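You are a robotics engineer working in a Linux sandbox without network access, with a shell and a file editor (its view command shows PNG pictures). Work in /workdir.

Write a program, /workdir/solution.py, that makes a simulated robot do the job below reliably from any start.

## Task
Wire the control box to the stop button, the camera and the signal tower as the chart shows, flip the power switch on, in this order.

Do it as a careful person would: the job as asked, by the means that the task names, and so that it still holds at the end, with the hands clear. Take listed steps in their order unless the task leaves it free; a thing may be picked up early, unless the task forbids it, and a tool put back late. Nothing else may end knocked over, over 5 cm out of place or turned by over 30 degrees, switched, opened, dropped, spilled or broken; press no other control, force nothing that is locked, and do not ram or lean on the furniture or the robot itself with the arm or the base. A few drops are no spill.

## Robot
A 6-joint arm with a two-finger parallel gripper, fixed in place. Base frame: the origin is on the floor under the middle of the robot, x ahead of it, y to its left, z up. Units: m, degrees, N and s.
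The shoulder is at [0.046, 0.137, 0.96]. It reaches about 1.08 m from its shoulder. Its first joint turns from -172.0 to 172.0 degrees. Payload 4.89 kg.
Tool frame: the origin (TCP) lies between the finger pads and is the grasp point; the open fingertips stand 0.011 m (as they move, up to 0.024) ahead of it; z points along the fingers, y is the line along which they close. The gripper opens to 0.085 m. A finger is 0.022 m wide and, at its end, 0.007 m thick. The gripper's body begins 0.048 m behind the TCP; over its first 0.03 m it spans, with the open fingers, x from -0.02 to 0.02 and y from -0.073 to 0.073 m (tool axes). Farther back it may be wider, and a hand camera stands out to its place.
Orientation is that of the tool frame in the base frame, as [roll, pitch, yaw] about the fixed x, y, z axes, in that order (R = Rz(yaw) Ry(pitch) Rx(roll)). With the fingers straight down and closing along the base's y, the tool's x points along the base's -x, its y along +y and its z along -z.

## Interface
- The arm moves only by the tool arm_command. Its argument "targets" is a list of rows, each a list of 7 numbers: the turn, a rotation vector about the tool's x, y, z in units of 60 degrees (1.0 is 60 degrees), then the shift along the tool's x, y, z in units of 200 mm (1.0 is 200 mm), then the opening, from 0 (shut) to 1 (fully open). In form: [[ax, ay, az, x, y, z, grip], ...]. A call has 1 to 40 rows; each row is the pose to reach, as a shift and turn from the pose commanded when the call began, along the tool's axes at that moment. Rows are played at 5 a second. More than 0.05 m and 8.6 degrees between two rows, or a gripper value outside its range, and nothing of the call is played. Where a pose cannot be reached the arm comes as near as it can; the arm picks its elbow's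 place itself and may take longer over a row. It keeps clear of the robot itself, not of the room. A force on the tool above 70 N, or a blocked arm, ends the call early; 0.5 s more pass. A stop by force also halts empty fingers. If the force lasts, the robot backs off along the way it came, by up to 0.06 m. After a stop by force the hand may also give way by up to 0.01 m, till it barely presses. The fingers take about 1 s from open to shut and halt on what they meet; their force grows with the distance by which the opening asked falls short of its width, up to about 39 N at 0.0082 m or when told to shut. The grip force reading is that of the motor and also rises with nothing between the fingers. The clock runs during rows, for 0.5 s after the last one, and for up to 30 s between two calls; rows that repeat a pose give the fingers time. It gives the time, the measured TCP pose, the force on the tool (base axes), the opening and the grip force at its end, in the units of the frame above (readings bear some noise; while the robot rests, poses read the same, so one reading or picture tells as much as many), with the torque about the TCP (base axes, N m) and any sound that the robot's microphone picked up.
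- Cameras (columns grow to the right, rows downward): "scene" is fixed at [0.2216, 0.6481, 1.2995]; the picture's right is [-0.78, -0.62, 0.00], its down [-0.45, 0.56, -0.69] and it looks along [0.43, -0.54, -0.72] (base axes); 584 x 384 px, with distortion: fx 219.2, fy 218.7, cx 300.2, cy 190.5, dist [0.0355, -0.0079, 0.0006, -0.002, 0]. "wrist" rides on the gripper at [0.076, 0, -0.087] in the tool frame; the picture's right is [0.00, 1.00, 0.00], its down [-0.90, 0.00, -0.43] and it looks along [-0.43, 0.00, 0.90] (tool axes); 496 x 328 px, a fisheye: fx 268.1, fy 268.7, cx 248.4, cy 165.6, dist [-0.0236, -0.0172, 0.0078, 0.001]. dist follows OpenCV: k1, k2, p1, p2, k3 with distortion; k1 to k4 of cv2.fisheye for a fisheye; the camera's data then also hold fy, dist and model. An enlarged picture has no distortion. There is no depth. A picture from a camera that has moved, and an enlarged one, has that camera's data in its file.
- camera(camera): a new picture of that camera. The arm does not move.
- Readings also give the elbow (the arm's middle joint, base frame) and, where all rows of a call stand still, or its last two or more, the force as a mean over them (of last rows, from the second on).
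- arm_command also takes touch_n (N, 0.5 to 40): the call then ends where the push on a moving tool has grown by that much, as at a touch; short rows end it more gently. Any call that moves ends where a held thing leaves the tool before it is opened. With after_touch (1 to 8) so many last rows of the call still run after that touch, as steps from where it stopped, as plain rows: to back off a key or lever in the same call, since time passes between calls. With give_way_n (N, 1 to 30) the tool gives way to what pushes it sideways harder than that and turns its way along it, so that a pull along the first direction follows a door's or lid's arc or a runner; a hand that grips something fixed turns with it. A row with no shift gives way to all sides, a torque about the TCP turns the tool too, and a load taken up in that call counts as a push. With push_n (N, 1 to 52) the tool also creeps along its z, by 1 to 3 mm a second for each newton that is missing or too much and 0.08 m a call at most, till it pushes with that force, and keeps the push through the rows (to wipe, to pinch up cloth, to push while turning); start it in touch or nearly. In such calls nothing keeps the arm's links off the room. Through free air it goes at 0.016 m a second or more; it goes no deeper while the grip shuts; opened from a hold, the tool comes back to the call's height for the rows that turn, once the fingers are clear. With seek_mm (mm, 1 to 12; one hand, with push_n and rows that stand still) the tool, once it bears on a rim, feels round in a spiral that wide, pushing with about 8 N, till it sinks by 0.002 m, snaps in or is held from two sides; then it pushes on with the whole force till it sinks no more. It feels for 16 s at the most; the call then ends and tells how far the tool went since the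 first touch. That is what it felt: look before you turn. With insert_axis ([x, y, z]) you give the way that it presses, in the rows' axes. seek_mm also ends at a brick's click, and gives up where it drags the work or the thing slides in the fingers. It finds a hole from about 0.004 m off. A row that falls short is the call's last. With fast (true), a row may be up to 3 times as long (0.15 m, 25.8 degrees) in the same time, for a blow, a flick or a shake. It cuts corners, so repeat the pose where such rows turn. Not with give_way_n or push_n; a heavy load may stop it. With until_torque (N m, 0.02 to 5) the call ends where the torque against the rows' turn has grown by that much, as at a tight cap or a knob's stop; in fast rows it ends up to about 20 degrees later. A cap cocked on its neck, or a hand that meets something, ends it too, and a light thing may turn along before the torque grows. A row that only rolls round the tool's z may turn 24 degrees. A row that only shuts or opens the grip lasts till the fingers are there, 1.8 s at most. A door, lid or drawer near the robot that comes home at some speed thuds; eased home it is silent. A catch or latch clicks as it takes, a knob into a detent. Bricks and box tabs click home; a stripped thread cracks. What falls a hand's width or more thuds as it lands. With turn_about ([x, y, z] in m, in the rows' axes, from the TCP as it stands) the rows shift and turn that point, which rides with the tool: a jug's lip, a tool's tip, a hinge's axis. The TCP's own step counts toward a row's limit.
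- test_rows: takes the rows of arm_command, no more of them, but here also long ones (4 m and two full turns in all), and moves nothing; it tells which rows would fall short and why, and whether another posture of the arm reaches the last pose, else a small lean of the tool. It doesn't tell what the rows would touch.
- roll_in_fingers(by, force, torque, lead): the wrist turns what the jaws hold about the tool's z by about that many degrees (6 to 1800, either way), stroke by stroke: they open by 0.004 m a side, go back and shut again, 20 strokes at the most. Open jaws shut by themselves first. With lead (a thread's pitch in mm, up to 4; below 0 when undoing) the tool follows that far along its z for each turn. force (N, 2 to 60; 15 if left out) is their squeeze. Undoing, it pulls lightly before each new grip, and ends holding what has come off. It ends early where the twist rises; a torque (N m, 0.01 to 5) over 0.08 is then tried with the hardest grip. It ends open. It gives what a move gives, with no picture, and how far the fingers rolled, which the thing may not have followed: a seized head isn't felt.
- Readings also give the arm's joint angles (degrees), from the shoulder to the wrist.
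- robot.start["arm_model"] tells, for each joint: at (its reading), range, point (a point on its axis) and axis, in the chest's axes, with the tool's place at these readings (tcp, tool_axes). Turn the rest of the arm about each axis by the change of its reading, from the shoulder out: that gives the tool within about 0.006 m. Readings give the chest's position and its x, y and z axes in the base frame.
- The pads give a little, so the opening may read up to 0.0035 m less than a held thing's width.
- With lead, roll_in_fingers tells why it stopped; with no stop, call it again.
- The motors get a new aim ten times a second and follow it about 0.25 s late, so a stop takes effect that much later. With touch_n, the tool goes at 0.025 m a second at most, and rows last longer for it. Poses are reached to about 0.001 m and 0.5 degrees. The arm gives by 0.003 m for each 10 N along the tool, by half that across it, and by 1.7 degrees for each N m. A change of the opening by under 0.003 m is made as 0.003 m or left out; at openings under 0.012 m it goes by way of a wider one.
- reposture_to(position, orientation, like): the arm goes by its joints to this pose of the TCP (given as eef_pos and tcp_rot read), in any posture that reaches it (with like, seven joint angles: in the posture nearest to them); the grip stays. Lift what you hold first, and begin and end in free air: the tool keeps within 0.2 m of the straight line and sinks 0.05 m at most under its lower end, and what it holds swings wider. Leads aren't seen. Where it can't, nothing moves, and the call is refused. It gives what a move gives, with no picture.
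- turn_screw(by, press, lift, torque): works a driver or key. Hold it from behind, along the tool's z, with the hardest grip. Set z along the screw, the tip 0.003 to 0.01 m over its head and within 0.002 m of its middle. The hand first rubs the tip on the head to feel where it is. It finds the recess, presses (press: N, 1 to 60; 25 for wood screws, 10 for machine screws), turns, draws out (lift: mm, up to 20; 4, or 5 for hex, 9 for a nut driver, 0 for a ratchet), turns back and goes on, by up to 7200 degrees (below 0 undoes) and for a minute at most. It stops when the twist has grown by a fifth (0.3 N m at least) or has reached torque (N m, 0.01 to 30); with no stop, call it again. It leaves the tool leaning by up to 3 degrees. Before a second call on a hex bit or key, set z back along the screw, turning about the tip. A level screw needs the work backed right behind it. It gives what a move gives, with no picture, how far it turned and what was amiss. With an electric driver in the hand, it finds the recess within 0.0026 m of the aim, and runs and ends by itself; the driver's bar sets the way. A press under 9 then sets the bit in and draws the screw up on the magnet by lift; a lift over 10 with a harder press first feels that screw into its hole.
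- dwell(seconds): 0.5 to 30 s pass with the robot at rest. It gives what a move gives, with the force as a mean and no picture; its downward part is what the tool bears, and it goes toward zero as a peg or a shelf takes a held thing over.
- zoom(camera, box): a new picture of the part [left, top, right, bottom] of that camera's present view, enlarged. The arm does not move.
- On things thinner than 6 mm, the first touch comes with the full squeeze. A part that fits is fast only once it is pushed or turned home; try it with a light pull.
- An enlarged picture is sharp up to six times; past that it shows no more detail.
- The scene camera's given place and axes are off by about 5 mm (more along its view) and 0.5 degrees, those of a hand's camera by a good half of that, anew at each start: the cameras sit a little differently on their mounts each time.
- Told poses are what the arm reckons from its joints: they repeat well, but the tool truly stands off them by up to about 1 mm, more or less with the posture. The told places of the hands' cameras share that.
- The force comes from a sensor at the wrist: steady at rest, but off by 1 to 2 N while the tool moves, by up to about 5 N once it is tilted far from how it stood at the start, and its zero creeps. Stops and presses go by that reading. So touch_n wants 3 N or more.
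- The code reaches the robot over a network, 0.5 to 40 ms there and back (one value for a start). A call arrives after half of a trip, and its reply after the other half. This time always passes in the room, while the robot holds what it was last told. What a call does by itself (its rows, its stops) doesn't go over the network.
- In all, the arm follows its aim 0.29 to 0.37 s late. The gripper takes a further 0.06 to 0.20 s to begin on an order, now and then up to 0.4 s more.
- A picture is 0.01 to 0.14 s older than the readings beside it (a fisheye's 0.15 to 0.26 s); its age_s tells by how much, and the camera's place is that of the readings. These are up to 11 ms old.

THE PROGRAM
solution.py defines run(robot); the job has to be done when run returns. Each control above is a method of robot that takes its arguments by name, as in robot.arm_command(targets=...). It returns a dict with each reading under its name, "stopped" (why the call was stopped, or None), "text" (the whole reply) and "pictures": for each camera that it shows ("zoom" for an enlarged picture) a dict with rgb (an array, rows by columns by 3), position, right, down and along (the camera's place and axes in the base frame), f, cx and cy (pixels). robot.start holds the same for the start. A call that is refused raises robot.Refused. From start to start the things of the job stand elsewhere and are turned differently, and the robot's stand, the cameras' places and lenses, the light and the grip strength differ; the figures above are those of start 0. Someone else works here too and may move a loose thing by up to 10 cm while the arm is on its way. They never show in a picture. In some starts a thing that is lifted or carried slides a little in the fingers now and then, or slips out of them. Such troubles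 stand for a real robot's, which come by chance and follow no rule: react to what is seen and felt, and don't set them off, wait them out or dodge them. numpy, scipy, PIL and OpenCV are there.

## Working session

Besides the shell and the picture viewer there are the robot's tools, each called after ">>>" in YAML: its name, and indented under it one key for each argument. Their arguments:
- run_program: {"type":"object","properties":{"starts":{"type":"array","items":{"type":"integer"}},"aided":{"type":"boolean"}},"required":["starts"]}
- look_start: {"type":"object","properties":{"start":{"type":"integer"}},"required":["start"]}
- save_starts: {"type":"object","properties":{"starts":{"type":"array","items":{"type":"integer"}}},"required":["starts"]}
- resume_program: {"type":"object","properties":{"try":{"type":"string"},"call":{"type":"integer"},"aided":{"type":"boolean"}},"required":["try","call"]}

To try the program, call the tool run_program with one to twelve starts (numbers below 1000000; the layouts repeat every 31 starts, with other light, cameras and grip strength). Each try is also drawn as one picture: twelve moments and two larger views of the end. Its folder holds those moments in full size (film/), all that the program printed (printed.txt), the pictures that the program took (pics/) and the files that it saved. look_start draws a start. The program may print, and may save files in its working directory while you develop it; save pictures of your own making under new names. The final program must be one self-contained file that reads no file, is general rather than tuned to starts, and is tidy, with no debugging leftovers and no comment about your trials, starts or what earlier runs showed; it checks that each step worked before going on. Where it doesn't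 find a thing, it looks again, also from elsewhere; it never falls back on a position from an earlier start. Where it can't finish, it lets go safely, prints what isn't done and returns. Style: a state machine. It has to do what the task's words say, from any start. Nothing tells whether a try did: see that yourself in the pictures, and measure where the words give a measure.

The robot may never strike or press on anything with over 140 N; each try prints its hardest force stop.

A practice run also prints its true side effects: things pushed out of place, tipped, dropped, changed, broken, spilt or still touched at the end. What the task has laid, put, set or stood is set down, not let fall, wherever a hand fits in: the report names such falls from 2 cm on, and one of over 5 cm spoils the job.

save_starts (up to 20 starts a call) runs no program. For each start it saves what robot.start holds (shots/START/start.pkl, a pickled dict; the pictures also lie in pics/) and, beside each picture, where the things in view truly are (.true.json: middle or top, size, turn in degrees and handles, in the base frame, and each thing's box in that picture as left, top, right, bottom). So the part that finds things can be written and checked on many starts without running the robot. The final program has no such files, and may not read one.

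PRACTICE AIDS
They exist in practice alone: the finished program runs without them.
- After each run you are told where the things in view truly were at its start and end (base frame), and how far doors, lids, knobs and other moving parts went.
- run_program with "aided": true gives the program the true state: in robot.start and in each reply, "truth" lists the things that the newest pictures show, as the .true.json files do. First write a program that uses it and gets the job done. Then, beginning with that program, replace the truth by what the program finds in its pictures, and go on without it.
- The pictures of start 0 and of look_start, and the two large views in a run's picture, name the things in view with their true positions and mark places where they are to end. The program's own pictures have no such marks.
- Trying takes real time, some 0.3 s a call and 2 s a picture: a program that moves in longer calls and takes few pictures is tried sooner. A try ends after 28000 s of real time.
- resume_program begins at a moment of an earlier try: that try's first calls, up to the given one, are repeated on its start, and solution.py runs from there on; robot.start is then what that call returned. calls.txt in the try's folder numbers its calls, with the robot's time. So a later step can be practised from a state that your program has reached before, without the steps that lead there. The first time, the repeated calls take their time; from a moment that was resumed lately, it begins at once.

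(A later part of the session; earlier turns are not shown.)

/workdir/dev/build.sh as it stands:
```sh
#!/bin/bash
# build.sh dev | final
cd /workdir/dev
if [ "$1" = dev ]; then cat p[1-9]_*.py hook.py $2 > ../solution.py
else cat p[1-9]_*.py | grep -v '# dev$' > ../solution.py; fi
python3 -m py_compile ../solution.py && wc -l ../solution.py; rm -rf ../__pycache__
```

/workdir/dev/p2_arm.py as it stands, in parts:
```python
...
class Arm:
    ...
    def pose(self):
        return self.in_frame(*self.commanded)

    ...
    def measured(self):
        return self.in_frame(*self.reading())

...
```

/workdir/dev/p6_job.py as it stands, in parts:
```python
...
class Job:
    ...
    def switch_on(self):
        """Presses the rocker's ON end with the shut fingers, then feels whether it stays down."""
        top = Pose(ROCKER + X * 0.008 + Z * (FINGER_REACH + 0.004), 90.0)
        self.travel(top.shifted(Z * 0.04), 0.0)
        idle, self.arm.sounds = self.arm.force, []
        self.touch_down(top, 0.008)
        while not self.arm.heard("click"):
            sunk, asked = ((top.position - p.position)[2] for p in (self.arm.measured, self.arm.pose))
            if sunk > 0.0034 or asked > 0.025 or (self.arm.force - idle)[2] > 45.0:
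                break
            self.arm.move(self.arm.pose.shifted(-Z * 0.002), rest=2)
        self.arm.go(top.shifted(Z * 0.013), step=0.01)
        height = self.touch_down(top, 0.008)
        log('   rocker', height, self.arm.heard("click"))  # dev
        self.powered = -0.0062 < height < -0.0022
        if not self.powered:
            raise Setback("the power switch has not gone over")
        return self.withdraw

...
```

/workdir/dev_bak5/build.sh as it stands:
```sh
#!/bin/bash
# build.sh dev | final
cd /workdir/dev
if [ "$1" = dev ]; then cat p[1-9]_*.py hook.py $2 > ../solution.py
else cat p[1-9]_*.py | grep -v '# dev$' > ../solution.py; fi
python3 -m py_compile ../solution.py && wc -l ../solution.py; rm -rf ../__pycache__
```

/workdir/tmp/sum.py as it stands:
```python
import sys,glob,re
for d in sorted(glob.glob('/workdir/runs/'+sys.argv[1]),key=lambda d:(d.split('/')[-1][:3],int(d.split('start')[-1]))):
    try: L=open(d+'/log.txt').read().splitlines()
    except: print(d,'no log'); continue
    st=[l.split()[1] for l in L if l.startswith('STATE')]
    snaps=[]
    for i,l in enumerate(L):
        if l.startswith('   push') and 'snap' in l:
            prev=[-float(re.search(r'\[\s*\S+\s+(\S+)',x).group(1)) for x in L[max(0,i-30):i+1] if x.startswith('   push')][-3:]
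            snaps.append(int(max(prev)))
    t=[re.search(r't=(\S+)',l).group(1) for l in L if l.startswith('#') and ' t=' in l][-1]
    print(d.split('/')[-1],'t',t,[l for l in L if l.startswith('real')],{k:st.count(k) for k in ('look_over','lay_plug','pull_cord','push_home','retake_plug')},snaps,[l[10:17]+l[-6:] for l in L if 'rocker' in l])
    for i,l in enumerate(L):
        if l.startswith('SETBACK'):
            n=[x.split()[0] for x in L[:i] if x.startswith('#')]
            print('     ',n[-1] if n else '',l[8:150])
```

```bash
cd /workdir && python3 - <<'E'
p='/workdir/dev/p6_job.py'; s=open(p).read()
a='''            sunk, asked = ((top.position - p.position)[2] for p in (self.arm.measured, self.arm.pose))
'''
b='''            sunk = top.position[2] - self.arm.measured.position[2]
            asked = top.position[2] - self.arm.pose.position[2]
'''
assert s.count(a)==1
open(p,'w').write(s.replace(a,b))
E
dev/build.sh dev faults.py; ls tmp/*.py; ls runs | tail -5; ls runs/017_start28 | head -30
```

```text
1686 ../solution.py
tmp/held_data.py
tmp/ov_data.py
tmp/rs.py
tmp/sheet.py
tmp/sum.py
tmp/t1.py
tmp/t2.py
tmp/t_fit.py
tmp/t_hang.py
tmp/t_held.py
tmp/t_light.py
tmp/t_lying.py
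tmp/t_map.py
tmp/t_ov.py
tmp/t_plan.py
tmp/t_plan2.py
tmp/t_rig.py
tmp/t_slide.py
tmp/tidy.py
tmp/v_map.py
017_start30
017_start5
017_start9
018_start12
018_start16
calls.txt
film
film.png
fit025.jpg
fit039.jpg
fit053.jpg
fit067.jpg
fit075.jpg
fit083.jpg
fit095.jpg
fit099.jpg
fit107.jpg
fit119.jpg
fit123.jpg
fit137.jpg
fit145.jpg
fit158.jpg
fit162.jpg
fit176.jpg
fit184.jpg
fit198.jpg
fit202.jpg
fit210.jpg
fit222.jpg
fit226.jpg
fit234.jpg
fit247.jpg
fit251.jpg
fit253.jpg
fit255.jpg
```

>>> run_program:
  starts: [5,9,12,15,19,25,29,30,3,14,11,24]
  aided: true

```text
start 5: the program ran to its end; ended at 690 s after 366 calls; force stops 0; side effects: none; picture: runs/019_start5/film.png
truly, at the start (base frame, m): red lead middle [0.663, 0.189, 0.743]; red plug middle [0.522, 0.297, 0.748], turned 52.0 degrees; red plug middle [0.801, 0.079, 0.748], turned -132.0 degrees; blue lead middle [0.717, 0.065, 0.744]; blue plug middle [0.624, 0.248, 0.749], turned 23.0 degrees; blue plug middle [0.818, -0.111, 0.746], turned -153.0 degrees; yellow lead middle [0.66, 0.103, 0.744]; yellow plug middle [0.457, 0.218, 0.747], turned 61.0 degrees; yellow plug middle [0.866, -0.003, 0.747], turned -117.0 degrees; power switch middle [0.797, 0.168, 0.816], turned to -10.0 degrees (shut -10.0, open 10.0)
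truly, at the end (base frame, m): red lead middle [0.562, 0.2, 0.76]; red plug middle [0.572, 0.318, 0.78], turned -45.0 degrees; red plug middle [0.661, 0.23, 0.78], turned -46.0 degrees; blue lead middle [0.732, 0.018, 0.759]; blue plug middle [0.733, 0.16, 0.78], turned -45.0 degrees; blue plug middle [0.86, 0.033, 0.78], turned -45.0 degrees; yellow lead middle [0.786, -0.047, 0.758]; yellow plug middle [0.767, 0.123, 0.78], turned -44.0 degrees; yellow plug middle [0.947, -0.057, 0.78], turned -46.0 degrees; power switch middle [0.797, 0.168, 0.816], turned to 10.0 degrees (shut -10.0, open 10.0); wiring chart middle [0.972, 0.24, 0.873], turned -39.0 degrees
truly, parts that move: power switch turns from -10 (shut) to 10 (open) degrees: -10 at the start, -10 to 10 on the way, 10 at the end
lay_plug: FAULT drop
lay_plug: FAULT drop
lay_plug: FAULT drop
lay_plug: FAULT drop
carry_to_socket: FAULT drop
All three leads are wired and the power is on.

start 9: the program ran to its end; ended at 664 s after 346 calls; force stops 0; side effects: none; picture: runs/019_start9/film.png
truly, at the start (base frame, m): red lead middle [0.296, 0.667, 0.745]; red plug middle [0.118, 0.679, 0.747], turned 85.0 degrees; red plug middle [0.475, 0.664, 0.748], turned -90.0 degrees; blue lead middle [0.468, 0.634, 0.743]; blue plug middle [0.274, 0.698, 0.746], turned 72.0 degrees; blue plug middle [0.663, 0.569, 0.746], turned -108.0 degrees; yellow lead middle [0.34, 0.607, 0.743]; yellow plug middle [0.11, 0.574, 0.747], turned 97.0 degrees; yellow plug middle [0.571, 0.635, 0.748], turned -83.0 degrees; power switch middle [0.395, 0.783, 0.816], turned to -10.0 degrees (shut -10.0, open 10.0)
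truly, at the end (base frame, m): red lead middle [0.204, 0.639, 0.76]; red plug middle [0.13, 0.73, 0.78], turned 0.0 degrees; red plug middle [0.255, 0.73, 0.78], turned 0.0 degrees; blue lead middle [0.455, 0.63, 0.759]; blue plug middle [0.355, 0.731, 0.78], turned 0.0 degrees; blue plug middle [0.535, 0.731, 0.78], turned 0.0 degrees; yellow lead middle [0.538, 0.623, 0.758]; yellow plug middle [0.405, 0.73, 0.78], turned 0.0 degrees; yellow plug middle [0.66, 0.73, 0.78], turned 0.0 degrees; power switch middle [0.395, 0.783, 0.816], turned to 10.0 degrees (shut -10.0, open 10.0); wiring chart middle [0.329, 0.985, 0.873], turned -3.0 degrees
truly, parts that move: power switch turns from -10 (shut) to 10 (open) degrees: -10 at the start, -10 to 10 on the way, 10 at the end
lay_plug: FAULT drop
lay_plug: FAULT drop
lay_plug: FAULT drop
lay_plug: FAULT drop
push_home: FAULT half
carry_to_socket: FAULT drop
All three leads are wired and the power is on.

start 12: the program ran to its end; ended at 554 s after 294 calls; force stops 0; side effects: none; picture: runs/019_start12/film.png
truly, at the start (base frame, m): red lead middle [0.335, 0.531, 0.743]; red plug middle [0.158, 0.537, 0.748], turned 88.0 degrees; red plug middle [0.513, 0.522, 0.748], turned -92.0 degrees; blue lead middle [0.512, 0.458, 0.743]; blue plug middle [0.307, 0.464, 0.746], turned 88.0 degrees; blue plug middle [0.716, 0.452, 0.746], turned -92.0 degrees; yellow lead middle [0.418, 0.372, 0.743]; yellow plug middle [0.188, 0.337, 0.747], turned 98.0 degrees; yellow plug middle [0.649, 0.401, 0.747], turned -82.0 degrees; power switch middle [0.495, 0.632, 0.816], turned to -10.0 degrees (shut -10.0, open 10.0)
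truly, at the end (base frame, m): red lead middle [0.303, 0.488, 0.76]; red plug middle [0.23, 0.58, 0.78], turned 0.0 degrees; red plug middle [0.355, 0.58, 0.78], turned 0.0 degrees; blue lead middle [0.555, 0.48, 0.759]; blue plug middle [0.455, 0.581, 0.78], turned 0.0 degrees; blue plug middle [0.635, 0.581, 0.78], turned 0.0 degrees; yellow lead middle [0.638, 0.472, 0.758]; yellow plug middle [0.505, 0.579, 0.78], turned 0.0 degrees; yellow plug middle [0.76, 0.579, 0.78], turned -1.0 degrees; power switch middle [0.495, 0.632, 0.816], turned to 10.0 degrees (shut -10.0, open 10.0); wiring chart middle [0.414, 0.854, 0.873], turned 5.0 degrees
truly, parts that move: power switch turns from -10 (shut) to 10 (open) degrees: -10 at the start, -10 to 10 on the way, 10 at the end
lay_plug: FAULT drop
carry_to_socket: FAULT drop
All three leads are wired and the power is on.

start 15: the program ran to its end; ended at 739 s after 388 calls; force stops 0; side effects: none; picture: runs/019_start15/film.png
truly, at the start (base frame, m): red lead middle [0.453, 0.623, 0.743]; red plug middle [0.275, 0.622, 0.748], turned 90.0 degrees; red plug middle [0.631, 0.622, 0.748], turned -90.0 degrees; blue lead middle [0.552, 0.534, 0.743]; blue plug middle [0.349, 0.557, 0.746], turned 84.0 degrees; blue plug middle [0.756, 0.511, 0.746], turned -97.0 degrees; yellow lead middle [0.622, 0.584, 0.744]; yellow plug middle [0.401, 0.512, 0.747], turned 107.0 degrees; yellow plug middle [0.846, 0.648, 0.747], turned -73.0 degrees; power switch middle [0.495, 0.733, 0.816], turned to -10.0 degrees (shut -10.0, open 10.0)
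truly, at the end (base frame, m): red lead middle [0.304, 0.588, 0.762]; red plug middle [0.23, 0.68, 0.78], turned 0.0 degrees; red plug middle [0.355, 0.68, 0.78], turned 0.0 degrees; blue lead middle [0.555, 0.58, 0.759]; blue plug middle [0.455, 0.681, 0.78], turned 0.0 degrees; blue plug middle [0.635, 0.681, 0.78], turned 0.0 degrees; yellow lead middle [0.638, 0.572, 0.76]; yellow plug middle [0.505, 0.68, 0.78], turned 0.0 degrees; yellow plug middle [0.76, 0.679, 0.781], turned 0.0 degrees; power switch middle [0.495, 0.733, 0.816], turned to 10.0 degrees (shut -10.0, open 10.0); wiring chart middle [0.548, 0.934, 0.873], turned 4.0 degrees
truly, parts that move: power switch turns from -10 (shut) to 10 (open) degrees: -10 at the start, -10 to 10 on the way, 10 at the end
lay_plug: FAULT drop
lay_plug: FAULT drop
carry_to_socket: FAULT drop
aim: the red plug has shifted too far in the fingers
carry_to_socket: FAULT drop
hover_over_plug: the red plug is not where it was seen
hover_over_plug: the red plug is not where it was seen
carry_to_socket: FAULT drop
push_home: FAULT half
All three leads are wired and the power is on.

start 19: the program ran to its end; ended at 738 s after 377 calls; force stops 0; side effects: none; picture: runs/019_start19/film.png
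truly, at the start (base frame, m): red lead middle [0.416, 0.502, 0.745]; red plug middle [0.244, 0.459, 0.747], turned 95.0 degrees; red plug middle [0.568, 0.589, 0.748], turned -55.0 degrees; blue lead middle [0.455, 0.526, 0.743]; blue plug middle [0.254, 0.526, 0.746], turned 97.0 degrees; blue plug middle [0.657, 0.512, 0.746], turned -90.0 degrees; yellow lead middle [0.502, 0.559, 0.743]; yellow plug middle [0.271, 0.579, 0.747], turned 84.0 degrees; yellow plug middle [0.733, 0.532, 0.747], turned -96.0 degrees
truly, at the end (base frame, m): red lead middle [0.302, 0.538, 0.762]; red plug middle [0.23, 0.63, 0.78], turned 0.0 degrees; red plug middle [0.355, 0.629, 0.781], turned -1.0 degrees; blue lead middle [0.555, 0.53, 0.759]; blue plug middle [0.455, 0.631, 0.78], turned 0.0 degrees; blue plug middle [0.635, 0.631, 0.78], turned 0.0 degrees; yellow lead middle [0.638, 0.523, 0.758]; yellow plug middle [0.505, 0.63, 0.78], turned 0.0 degrees; yellow plug middle [0.76, 0.63, 0.78], turned 0.0 degrees; power switch middle [0.495, 0.682, 0.816], turned to 10.0 degrees (shut -10.0, open 10.0); wiring chart middle [0.398, 0.875, 0.873], turned 11.0 degrees
truly, parts that move: power switch turns from -10 (shut) to 10 (open) degrees: -10 at the start, -10 to 10 on the way, 10 at the end
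lay_plug: FAULT drop
push_home: FAULT half
carry_to_socket: FAULT drop
carry_to_socket: FAULT drop
carry_to_socket: FAULT drop
All three leads are wired and the power is on.

start 25: the program ran to its end; ended at 546 s after 296 calls; force stops 0; side effects: none; picture: runs/019_start25/film.png
truly, at the start (base frame, m): red lead middle [0.867, -0.131, 0.743]; red plug middle [1.004, -0.018, 0.748], turned -51.0 degrees; red plug middle [0.729, -0.244, 0.748], turned 129.0 degrees; blue lead middle [0.626, -0.281, 0.743]; blue plug middle [0.716, -0.097, 0.746], turned -26.0 degrees; blue plug middle [0.536, -0.465, 0.746], turned 154.0 degrees; yellow lead middle [0.544, -0.244, 0.743]; yellow plug middle [0.676, -0.052, 0.747], turned -35.0 degrees; yellow plug middle [0.407, -0.432, 0.747], turned 145.0 degrees; power switch middle [0.804, -0.302, 0.816], turned to -10.0 degrees (shut -10.0, open 10.0)
truly, at the end (base frame, m): red lead middle [0.851, -0.05, 0.771]; red plug middle [0.954, -0.078, 0.78], turned 45.0 degrees; red plug middle [0.866, -0.166, 0.78], turned 45.0 degrees; blue lead middle [0.654, -0.237, 0.759]; blue plug middle [0.797, -0.238, 0.78], turned -135.0 degrees; blue plug middle [0.669, -0.365, 0.78], turned -135.0 degrees; yellow lead middle [0.591, -0.29, 0.758]; yellow plug middle [0.76, -0.272, 0.78], turned -135.0 degrees; yellow plug middle [0.58, -0.452, 0.78], turned -136.0 degrees; power switch middle [0.804, -0.302, 0.816], turned to 10.0 degrees (shut -10.0, open 10.0); wiring chart middle [0.892, -0.483, 0.873], turned -140.0 degrees
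truly, parts that move: power switch turns from -10 (shut) to 10 (open) degrees: -10 at the start, -10 to 10 on the way, 10 at the end
push_home: FAULT half
lay_plug: FAULT drop
carry_to_socket: FAULT drop
carry_to_socket: FAULT drop
All three leads are wired and the power is on.

start 29: the program ran to its end; ended at 771 s after 420 calls; force stops 0; side effects: none; picture: runs/019_start29/film.png
truly, at the start (base frame, m): red lead middle [0.429, 0.615, 0.743]; red plug middle [0.253, 0.595, 0.748], turned 96.0 degrees; red plug middle [0.606, 0.634, 0.748], turned -84.0 degrees; blue lead middle [0.492, 0.649, 0.743]; blue plug middle [0.287, 0.643, 0.746], turned 92.0 degrees; blue plug middle [0.696, 0.654, 0.746], turned -88.0 degrees; yellow lead middle [0.633, 0.503, 0.743]; yellow plug middle [0.4, 0.515, 0.747], turned 86.0 degrees; yellow plug middle [0.865, 0.484, 0.747], turned -94.0 degrees; power switch middle [0.495, 0.733, 0.816], turned to -10.0 degrees (shut -10.0, open 10.0)
truly, at the end (base frame, m): red lead middle [0.304, 0.588, 0.762]; red plug middle [0.23, 0.68, 0.78], turned 0.0 degrees; red plug middle [0.355, 0.68, 0.78], turned -1.0 degrees; blue lead middle [0.555, 0.58, 0.76]; blue plug middle [0.455, 0.681, 0.78], turned 0.0 degrees; blue plug middle [0.635, 0.681, 0.78], turned 0.0 degrees; yellow lead middle [0.64, 0.572, 0.758]; yellow plug middle [0.505, 0.68, 0.78], turned 1.0 degrees; yellow plug middle [0.76, 0.68, 0.78], turned 0.0 degrees; power switch middle [0.495, 0.733, 0.816], turned to 10.0 degrees (shut -10.0, open 10.0); wiring chart middle [0.577, 0.923, 0.873], turned 5.0 degrees
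truly, parts that move: power switch turns from -10 (shut) to 10 (open) degrees: -10 at the start, -10 to 10 on the way, 10 at the end
pull_cord: the fingers came down on something
pull_cord: the fingers came down on something
carry_to_socket: FAULT drop
carry_to_socket: FAULT drop
carry_to_socket: FAULT drop
carry_to_socket: FAULT drop
carry_to_socket: FAULT drop
push_home: FAULT half
switch_on: the power switch has not gone over
All three leads are wired and the power is on.

start 30: the program ran to its end; ended at 475 s after 255 calls; force stops 0; side effects: none; picture: runs/019_start30/film.png
truly, at the start (base frame, m): red lead middle [0.363, 0.588, 0.743]; red plug middle [0.185, 0.582, 0.748], turned 92.0 degrees; red plug middle [0.541, 0.593, 0.748], turned -88.0 degrees; blue lead middle [0.493, 0.499, 0.743]; blue plug middle [0.289, 0.487, 0.746], turned 93.0 degrees; blue plug middle [0.697, 0.509, 0.746], turned -87.0 degrees; yellow lead middle [0.47, 0.391, 0.743]; yellow plug middle [0.237, 0.393, 0.747], turned 89.0 degrees; yellow plug middle [0.702, 0.382, 0.747], turned -91.0 degrees; power switch middle [0.395, 0.682, 0.816], turned to -10.0 degrees (shut -10.0, open 10.0)
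truly, at the end (base frame, m): red lead middle [0.203, 0.537, 0.76]; red plug middle [0.13, 0.629, 0.779], turned -1.0 degrees; red plug middle [0.255, 0.63, 0.78], turned 0.0 degrees; blue lead middle [0.455, 0.53, 0.76]; blue plug middle [0.355, 0.631, 0.78], turned 0.0 degrees; blue plug middle [0.535, 0.631, 0.781], turned 0.0 degrees; yellow lead middle [0.539, 0.522, 0.758]; yellow plug middle [0.405, 0.629, 0.78], turned 0.0 degrees; yellow plug middle [0.66, 0.629, 0.78], turned 0.0 degrees; power switch middle [0.395, 0.682, 0.816], turned to 10.0 degrees (shut -10.0, open 10.0); wiring chart middle [0.365, 0.88, 0.873], turned 12.0 degrees
truly, parts that move: power switch turns from -10 (shut) to 10 (open) degrees: -10 at the start, -10 to 10 on the way, 10 at the end
carry_to_socket: FAULT drop
push_home: FAULT half
All three leads are wired and the power is on.

start 3: the program ran to its end; ended at 711 s after 372 calls; force stops 3, the hardest at 105 N; side effects: none; picture: runs/019_start3/film.png
truly, at the start (base frame, m): red lead middle [0.432, 0.649, 0.743]; red plug middle [0.256, 0.669, 0.748], turned 83.0 degrees; red plug middle [0.609, 0.627, 0.748], turned -97.0 degrees; blue lead middle [0.487, 0.542, 0.743]; blue plug middle [0.284, 0.572, 0.746], turned 81.0 degrees; blue plug middle [0.689, 0.511, 0.746], turned -99.0 degrees; yellow lead middle [0.542, 0.452, 0.743]; yellow plug middle [0.309, 0.456, 0.747], turned 88.0 degrees; yellow plug middle [0.774, 0.442, 0.747], turned -92.0 degrees; power switch middle [0.445, 0.733, 0.816], turned to -10.0 degrees (shut -10.0, open 10.0)
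truly, at the end (base frame, m): red lead middle [0.206, 0.65, 0.775]; red plug middle [0.18, 0.68, 0.78], turned 3.0 degrees; red plug middle [0.305, 0.678, 0.779], turned -2.0 degrees; blue lead middle [0.505, 0.58, 0.759]; blue plug middle [0.405, 0.681, 0.78], turned 0.0 degrees; blue plug middle [0.585, 0.681, 0.78], turned 0.0 degrees; yellow lead middle [0.588, 0.573, 0.759]; yellow plug middle [0.455, 0.68, 0.78], turned 0.0 degrees; yellow plug middle [0.71, 0.679, 0.781], turned 0.0 degrees; power switch middle [0.445, 0.733, 0.816], turned to 10.0 degrees (shut -10.0, open 10.0); wiring chart middle [0.506, 0.947, 0.873], turned -3.0 degrees
truly, parts that move: power switch turns from -10 (shut) to 10 (open) degrees: -10 at the start, -10 to 10 on the way, 10 at the end
lay_plug: FAULT drop
lay_plug: FAULT drop
pull_cord: the fingers came down on something
pull_cord: the fingers came down on something
pull_cord: the fingers came down on something
look_over: stopped in row 7: the force on the tool passed its limit at 83 N (the readings are from after the stop); the commanded pose is now the measured one
look_over: stopped in row 5: the force on the tool passed its limit at 105 N (the readings are from after the stop); the commanded pose is now the measured one
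recover: a pose was out of reach
look_over: stopped in row 4: the force on the tool passed its limit at 103 N (the readings are from after the stop); the commanded pose is now the measured one
carry_to_socket: FAULT drop
carry_to_socket: FAULT drop
push_home: FAULT half
carry_to_socket: FAULT drop
All three leads are wired and the power is on.

start 14: the program ran to its end; ended at 571 s after 312 calls; force stops 0; side effects: none; picture: runs/019_start14/film.png
truly, at the start (base frame, m): red lead middle [0.46, 0.572, 0.743]; red plug middle [0.287, 0.531, 0.748], turned 103.0 degrees; red plug middle [0.633, 0.61, 0.748], turned -77.0 degrees; blue lead middle [0.595, 0.527, 0.743]; blue plug middle [0.395, 0.482, 0.746], turned 102.0 degrees; blue plug middle [0.794, 0.571, 0.746], turned -78.0 degrees; yellow lead middle [0.6, 0.464, 0.743]; yellow plug middle [0.369, 0.437, 0.747], turned 96.0 degrees; yellow plug middle [0.832, 0.485, 0.747], turned -84.0 degrees; power switch middle [0.545, 0.682, 0.816], turned to -10.0 degrees (shut -10.0, open 10.0)
truly, at the end (base frame, m): red lead middle [0.354, 0.538, 0.76]; red plug middle [0.28, 0.629, 0.779], turned -1.0 degrees; red plug middle [0.405, 0.63, 0.78], turned 0.0 degrees; blue lead middle [0.605, 0.53, 0.759]; blue plug middle [0.505, 0.631, 0.78], turned 0.0 degrees; blue plug middle [0.685, 0.631, 0.78], turned 0.0 degrees; yellow lead middle [0.689, 0.522, 0.758]; yellow plug middle [0.555, 0.629, 0.78], turned 0.0 degrees; yellow plug middle [0.81, 0.629, 0.78], turned -1.0 degrees; power switch middle [0.545, 0.682, 0.816], turned to 10.0 degrees (shut -10.0, open 10.0); wiring chart middle [0.589, 0.869, 0.873], turned -10.0 degrees
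truly, parts that move: power switch turns from -10 (shut) to 10 (open) degrees: -10 at the start, -10 to 10 on the way, 10 at the end
lay_plug: FAULT drop
carry_to_socket: FAULT drop
push_home: FAULT half
lay_plug: FAULT drop
carry_to_socket: FAULT drop
All three leads are wired and the power is on.

start 11: the program ran to its end; ended at 614 s after 334 calls; force stops 0; side effects: none; picture: runs/019_start11/film.png
truly, at the start (base frame, m): red lead middle [0.699, 0.115, 0.743]; red plug middle [0.552, 0.215, 0.748], turned 56.0 degrees; red plug middle [0.846, 0.015, 0.748], turned -124.0 degrees; blue lead middle [0.725, -0.059, 0.743]; blue plug middle [0.596, 0.1, 0.746], turned 39.0 degrees; blue plug middle [0.853, -0.218, 0.746], turned -141.0 degrees; yellow lead middle [0.641, -0.06, 0.743]; yellow plug middle [0.477, 0.106, 0.747], turned 44.0 degrees; yellow plug middle [0.8, -0.229, 0.747], turned -136.0 degrees; power switch middle [0.868, 0.097, 0.816], turned to -10.0 degrees (shut -10.0, open 10.0)
truly, at the end (base frame, m): red lead middle [0.63, 0.131, 0.76]; red plug middle [0.643, 0.247, 0.78], turned -45.0 degrees; red plug middle [0.731, 0.159, 0.78], turned -45.0 degrees; blue lead middle [0.803, -0.053, 0.76]; blue plug middle [0.804, 0.089, 0.78], turned -45.0 degrees; blue plug middle [0.931, -0.038, 0.78], turned -45.0 degrees; yellow lead middle [0.857, -0.118, 0.758]; yellow plug middle [0.838, 0.053, 0.78], turned -45.0 degrees; yellow plug middle [1.018, -0.128, 0.78], turned -45.0 degrees; power switch middle [0.868, 0.097, 0.816], turned to 10.0 degrees (shut -10.0, open 10.0); wiring chart middle [0.918, 0.313, 0.873], turned -39.0 degrees
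truly, parts that move: power switch turns from -10 (shut) to 10 (open) degrees: -10 at the start, -10 to 10 on the way, 10 at the end
carry_to_socket: FAULT drop
carry_to_socket: FAULT drop
carry_to_socket: FAULT drop
carry_to_socket: FAULT drop
push_home: FAULT half
carry_to_socket: FAULT drop
All three leads are wired and the power is on.

start 24: the program ran to its end; ended at 669 s after 367 calls; force stops 0; side effects: none; picture: runs/019_start24/film.png
truly, at the start (base frame, m): red lead middle [0.729, 0.429, 0.743]; red plug middle [0.733, 0.251, 0.748], turned -179.0 degrees; blue lead middle [0.759, 0.161, 0.743]; blue plug middle [0.744, 0.365, 0.746], turned 4.0 degrees; blue plug middle [0.773, -0.043, 0.746], turned -176.0 degrees; yellow lead middle [0.678, 0.133, 0.743]; yellow plug middle [0.678, 0.365, 0.747], turned -1.0 degrees; yellow plug middle [0.671, -0.1, 0.747], turned 179.0 degrees; power switch middle [0.832, 0.305, 0.816], turned to -10.0 degrees (shut -10.0, open 10.0)
truly, at the end (base frame, m): red lead middle [0.688, 0.496, 0.761]; red plug middle [0.78, 0.57, 0.78], turned -90.0 degrees; red plug middle [0.779, 0.445, 0.781], turned -91.0 degrees; blue lead middle [0.68, 0.246, 0.759]; blue plug middle [0.781, 0.345, 0.78], turned -90.0 degrees; blue plug middle [0.781, 0.165, 0.78], turned -90.0 degrees; yellow lead middle [0.672, 0.161, 0.758]; yellow plug middle [0.78, 0.295, 0.78], turned -90.0 degrees; yellow plug middle [0.78, 0.04, 0.78], turned -90.0 degrees; power switch middle [0.832, 0.305, 0.816], turned to 9.9 degrees (shut -10.0, open 10.0); wiring chart middle [1.053, 0.275, 0.873], turned -97.0 degrees
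truly, parts that move: power switch turns from -10 (shut) to 10 (open) degrees: -10 at the start, -10 to 10 on the way, 9.9 at the end
carry_to_socket: FAULT drop
carry_to_socket: FAULT drop
carry_to_socket: FAULT drop
carry_to_socket: FAULT drop
push_home: FAULT half
carry_to_socket: FAULT drop
All three leads are wired and the power is on.
```

```bash
cd /workdir; python3 tmp/sum.py '019_*' | cut -c1-220; grep -n 'force on the tool' runs/019_start3/log.txt | cut -c1-60
```

```text
019_start3 t 710.7 ['real 979 pics 60'] {'look_over': 20, 'lay_plug': 3, 'pull_cord': 4, 'push_home': 8, 'retake_plug': 1} [17, 10, 31, 11, 16, 25] ['-0.00355 True']
      #35 lay_plug FAULT drop
      #77 lay_plug FAULT drop
      #103 pull_cord the fingers came down on something
      #112 pull_cord the fingers came down on something
      #121 pull_cord the fingers came down on something
      #138 look_over stopped in row 7: the force on the tool passed its limit at 83 N (the readings are from after the stop); the commanded pose is now t
      #140 look_over stopped in row 5: the force on the tool passed its limit at 105 N (the readings are from after the stop); the commanded pose is now 
      #141 recover a pose was out of reach
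      #143 look_over stopped in row 4: the force on the tool passed its limit at 103 N (the readings are from after the stop); the commanded pose is now 
      #245 carry_to_socket FAULT drop
      #261 carry_to_socket FAULT drop
      #280 push_home FAULT half
      #317 carry_to_socket FAULT drop
019_start5 t 690.4 ['real 947 pics 58'] {'look_over': 17, 'lay_plug': 6, 'pull_cord': 3, 'push_home': 7, 'retake_plug': 0} [17, 25, 8, 14, 24, 13] ['-0.00376 True']
      #64 lay_plug FAULT drop
      #80 lay_plug FAULT drop
      #96 lay_plug FAULT drop
      #199 lay_plug FAULT drop
      #258 carry_to_socket FAULT drop
019_start9 t 663.7 ['real 884 pics 59'] {'look_over': 15, 'lay_plug': 5, 'pull_cord': 1, 'push_home': 8, 'retake_plug': 0} [16, 11, 10, 13, 18, 17] ['-0.00362 True']
      #35 lay_plug FAULT drop
      #65 lay_plug FAULT drop
      #81 lay_plug FAULT drop
      #97 lay_plug FAULT drop
      #123 push_home FAULT half
      #211 carry_to_socket FAULT drop
019_start11 t 613.7 ['real 784 pics 58'] {'look_over': 14, 'lay_plug': 1, 'pull_cord': 0, 'push_home': 8, 'retake_plug': 0} [18, 10, 18, 17, 14, 13] ['-0.00373 True']
      #103 carry_to_socket FAULT drop
      #119 carry_to_socket FAULT drop
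      #135 carry_to_socket FAULT drop
      #151 carry_to_socket FAULT drop
      #170 push_home FAULT half
      #190 carry_to_socket FAULT drop
019_start12 t 554.2 ['real 759 pics 51'] {'look_over': 12, 'lay_plug': 4, 'pull_cord': 0, 'push_home': 7, 'retake_plug': 0} [18, 9, 13, 13, 20, 22] ['-0.00385 True']
      #35 lay_plug FAULT drop
      #184 carry_to_socket FAULT drop
019_start14 t 571.3 ['real 759 pics 54'] {'look_over': 12, 'lay_plug': 3, 'pull_cord': 0, 'push_home': 8, 'retake_plug': 1} [27, 17, 16, 17, 15, 18] ['-0.00371 True']
      #35 lay_plug FAULT drop
      #51 carry_to_socket FAULT drop
      #104 push_home FAULT half
      #141 lay_plug FAULT drop
      #200 carry_to_socket FAULT drop
019_start15 t 738.7 ['real 953 pics 66'] {'look_over': 17, 'lay_plug': 3, 'pull_cord': 1, 'push_home': 8, 'retake_plug': 1} [19, 19, 18, 16, 18, 25] ['-0.00428 True']
      #35 lay_plug FAULT drop
      #51 lay_plug FAULT drop
      #67 carry_to_socket FAULT drop
      #98 aim the red plug has shifted too far in the fingers
      #122 carry_to_socket FAULT drop
      #130 hover_over_plug the red plug is not where it was seen
      #138 hover_over_plug the red plug is not where it was seen
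      #236 carry_to_socket FAULT drop
      #283 push_home FAULT half
019_start19 t 737.6 ['real 1039 pics 61'] {'look_over': 17, 'lay_plug': 5, 'pull_cord': 2, 'push_home': 7, 'retake_plug': 1} [18, 12, 11, 18, 8, 15] ['-0.00354 True']
      #35 lay_plug FAULT drop
      #86 push_home FAULT half
      #235 carry_to_socket FAULT drop
      #251 carry_to_socket FAULT drop
      #295 carry_to_socket FAULT drop
019_start24 t 668.6 ['real 898 pics 62'] {'look_over': 16, 'lay_plug': 2, 'pull_cord': 1, 'push_home': 8, 'retake_plug': 0} [16, 16, 16, 17, 25, 28] ['-0.00375 True']
      #138 carry_to_socket FAULT drop
      #154 carry_to_socket FAULT drop
      #170 carry_to_socket FAULT drop
      #221 carry_to_socket FAULT drop
      #240 push_home FAULT half
      #260 carry_to_socket FAULT drop
019_start25 t 545.6 ['real 741 pics 52'] {'look_over': 12, 'lay_plug': 2, 'pull_cord': 1, 'push_home': 7, 'retake_plug': 1} [17, 10, 21, 18, 10, 18] ['-0.00354 True']
      #51 push_home FAULT half
      #89 lay_plug FAULT drop
      #146 carry_to_socket FAULT drop
      #188 carry_to_socket FAULT drop
019_start29 t 771.0 ['real 1054 pics 71'] {'look_over': 20, 'lay_plug': 2, 'pull_cord': 4, 'push_home': 8, 'retake_plug': 0} [10, 16, 13, 29, 16, 21] ['-0.00104 True', '-0.00363 True']
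      #28 pull_cord the fingers came down on something
      #38 pull_cord the fingers came down on something
      #116 carry_to_socket FAULT drop
      #188 carry_to_socket FAULT drop
      #204 carry_to_socket FAULT drop
      #247 carry_to_socket FAULT drop
      #263 carry_to_socket FAULT drop
      #282 push_home FAULT half
      #391 switch_on the power switch has not gone over
019_start30 t 474.9 ['real 664 pics 47'] {'look_over': 9, 'lay_plug': 0, 'pull_cord': 1, 'push_home': 8, 'retake_plug': 1} [20, 16, 17, 18, 16, 10] ['-0.00363 True']
      #48 carry_to_socket FAULT drop
      #74 push_home FAULT half
34:#22 t=36.9 rows=10 p=[0.5546, 0.5747, 0.7642] r=[-180.0, 
55:#30 t=51.8 rows=8 p=[0.6765, 0.5144, 0.7656] r=[179.9, 20
89:#46 t=85.6 rows=8 p=[0.6011, 0.6292, 0.7659] r=[179.8, 14
144:#72 t=141.5 rows=8 p=[0.7063, 0.5325, 0.7659] r=[179.9, 
177:#88 t=173.1 rows=8 p=[0.7109, 0.5347, 0.7659] r=[180.0, 
205:#103 t=206.0 rows=8 p=[0.3155, 0.601, 0.7684] r=[-179.8,
228:#112 t=223.7 rows=2 p=[0.2528, 0.6577, 0.7869] r=[-179.9
251:#121 t=241.7 rows=2 p=[0.2519, 0.656, 0.7832] r=[180.0, 
275:#131 t=262.5 rows=8 p=[0.3067, 0.5989, 0.7643] r=[179.9,
284:#138 t=280.0 rows=9 p=[0.4268, 0.5978, 0.9303] r=[175.1,
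285:SETBACK look_over stopped in row 7: the force on the too
289:#140 t=285.9 rows=7 p=[0.4182, 0.6, 0.9426] r=[173.9, -3
290:SETBACK look_over stopped in row 5: the force on the too
297:#143 t=292.7 rows=7 p=[0.4272, 0.5945, 0.9627] r=[171.8,
298:SETBACK look_over stopped in row 4: the force on the too
322:#154 t=312.2 rows=8 p=[0.3088, 0.5743, 0.7658] r=[179.9,
374:#179 t=360.6 rows=8 p=[0.3897, 0.5307, 0.7657] r=[-179.9
500:#240 t=469.8 rows=8 p=[0.3186, 0.4562, 0.7658] r=[179.9,
530:#256 t=500.1 rows=8 p=[0.3197, 0.4732, 0.7659] r=[-180.0
560:#272 t=530.7 rows=8 p=[0.316, 0.4736, 0.7656] r=[-179.9,
732:#366 t=699.8 rows=10 p=[0.4533, 0.732, 0.8437] r=[-179.8
735:#369 t=704.8 rows=10 p=[0.4537, 0.7324, 0.8436] r=[-179.
```

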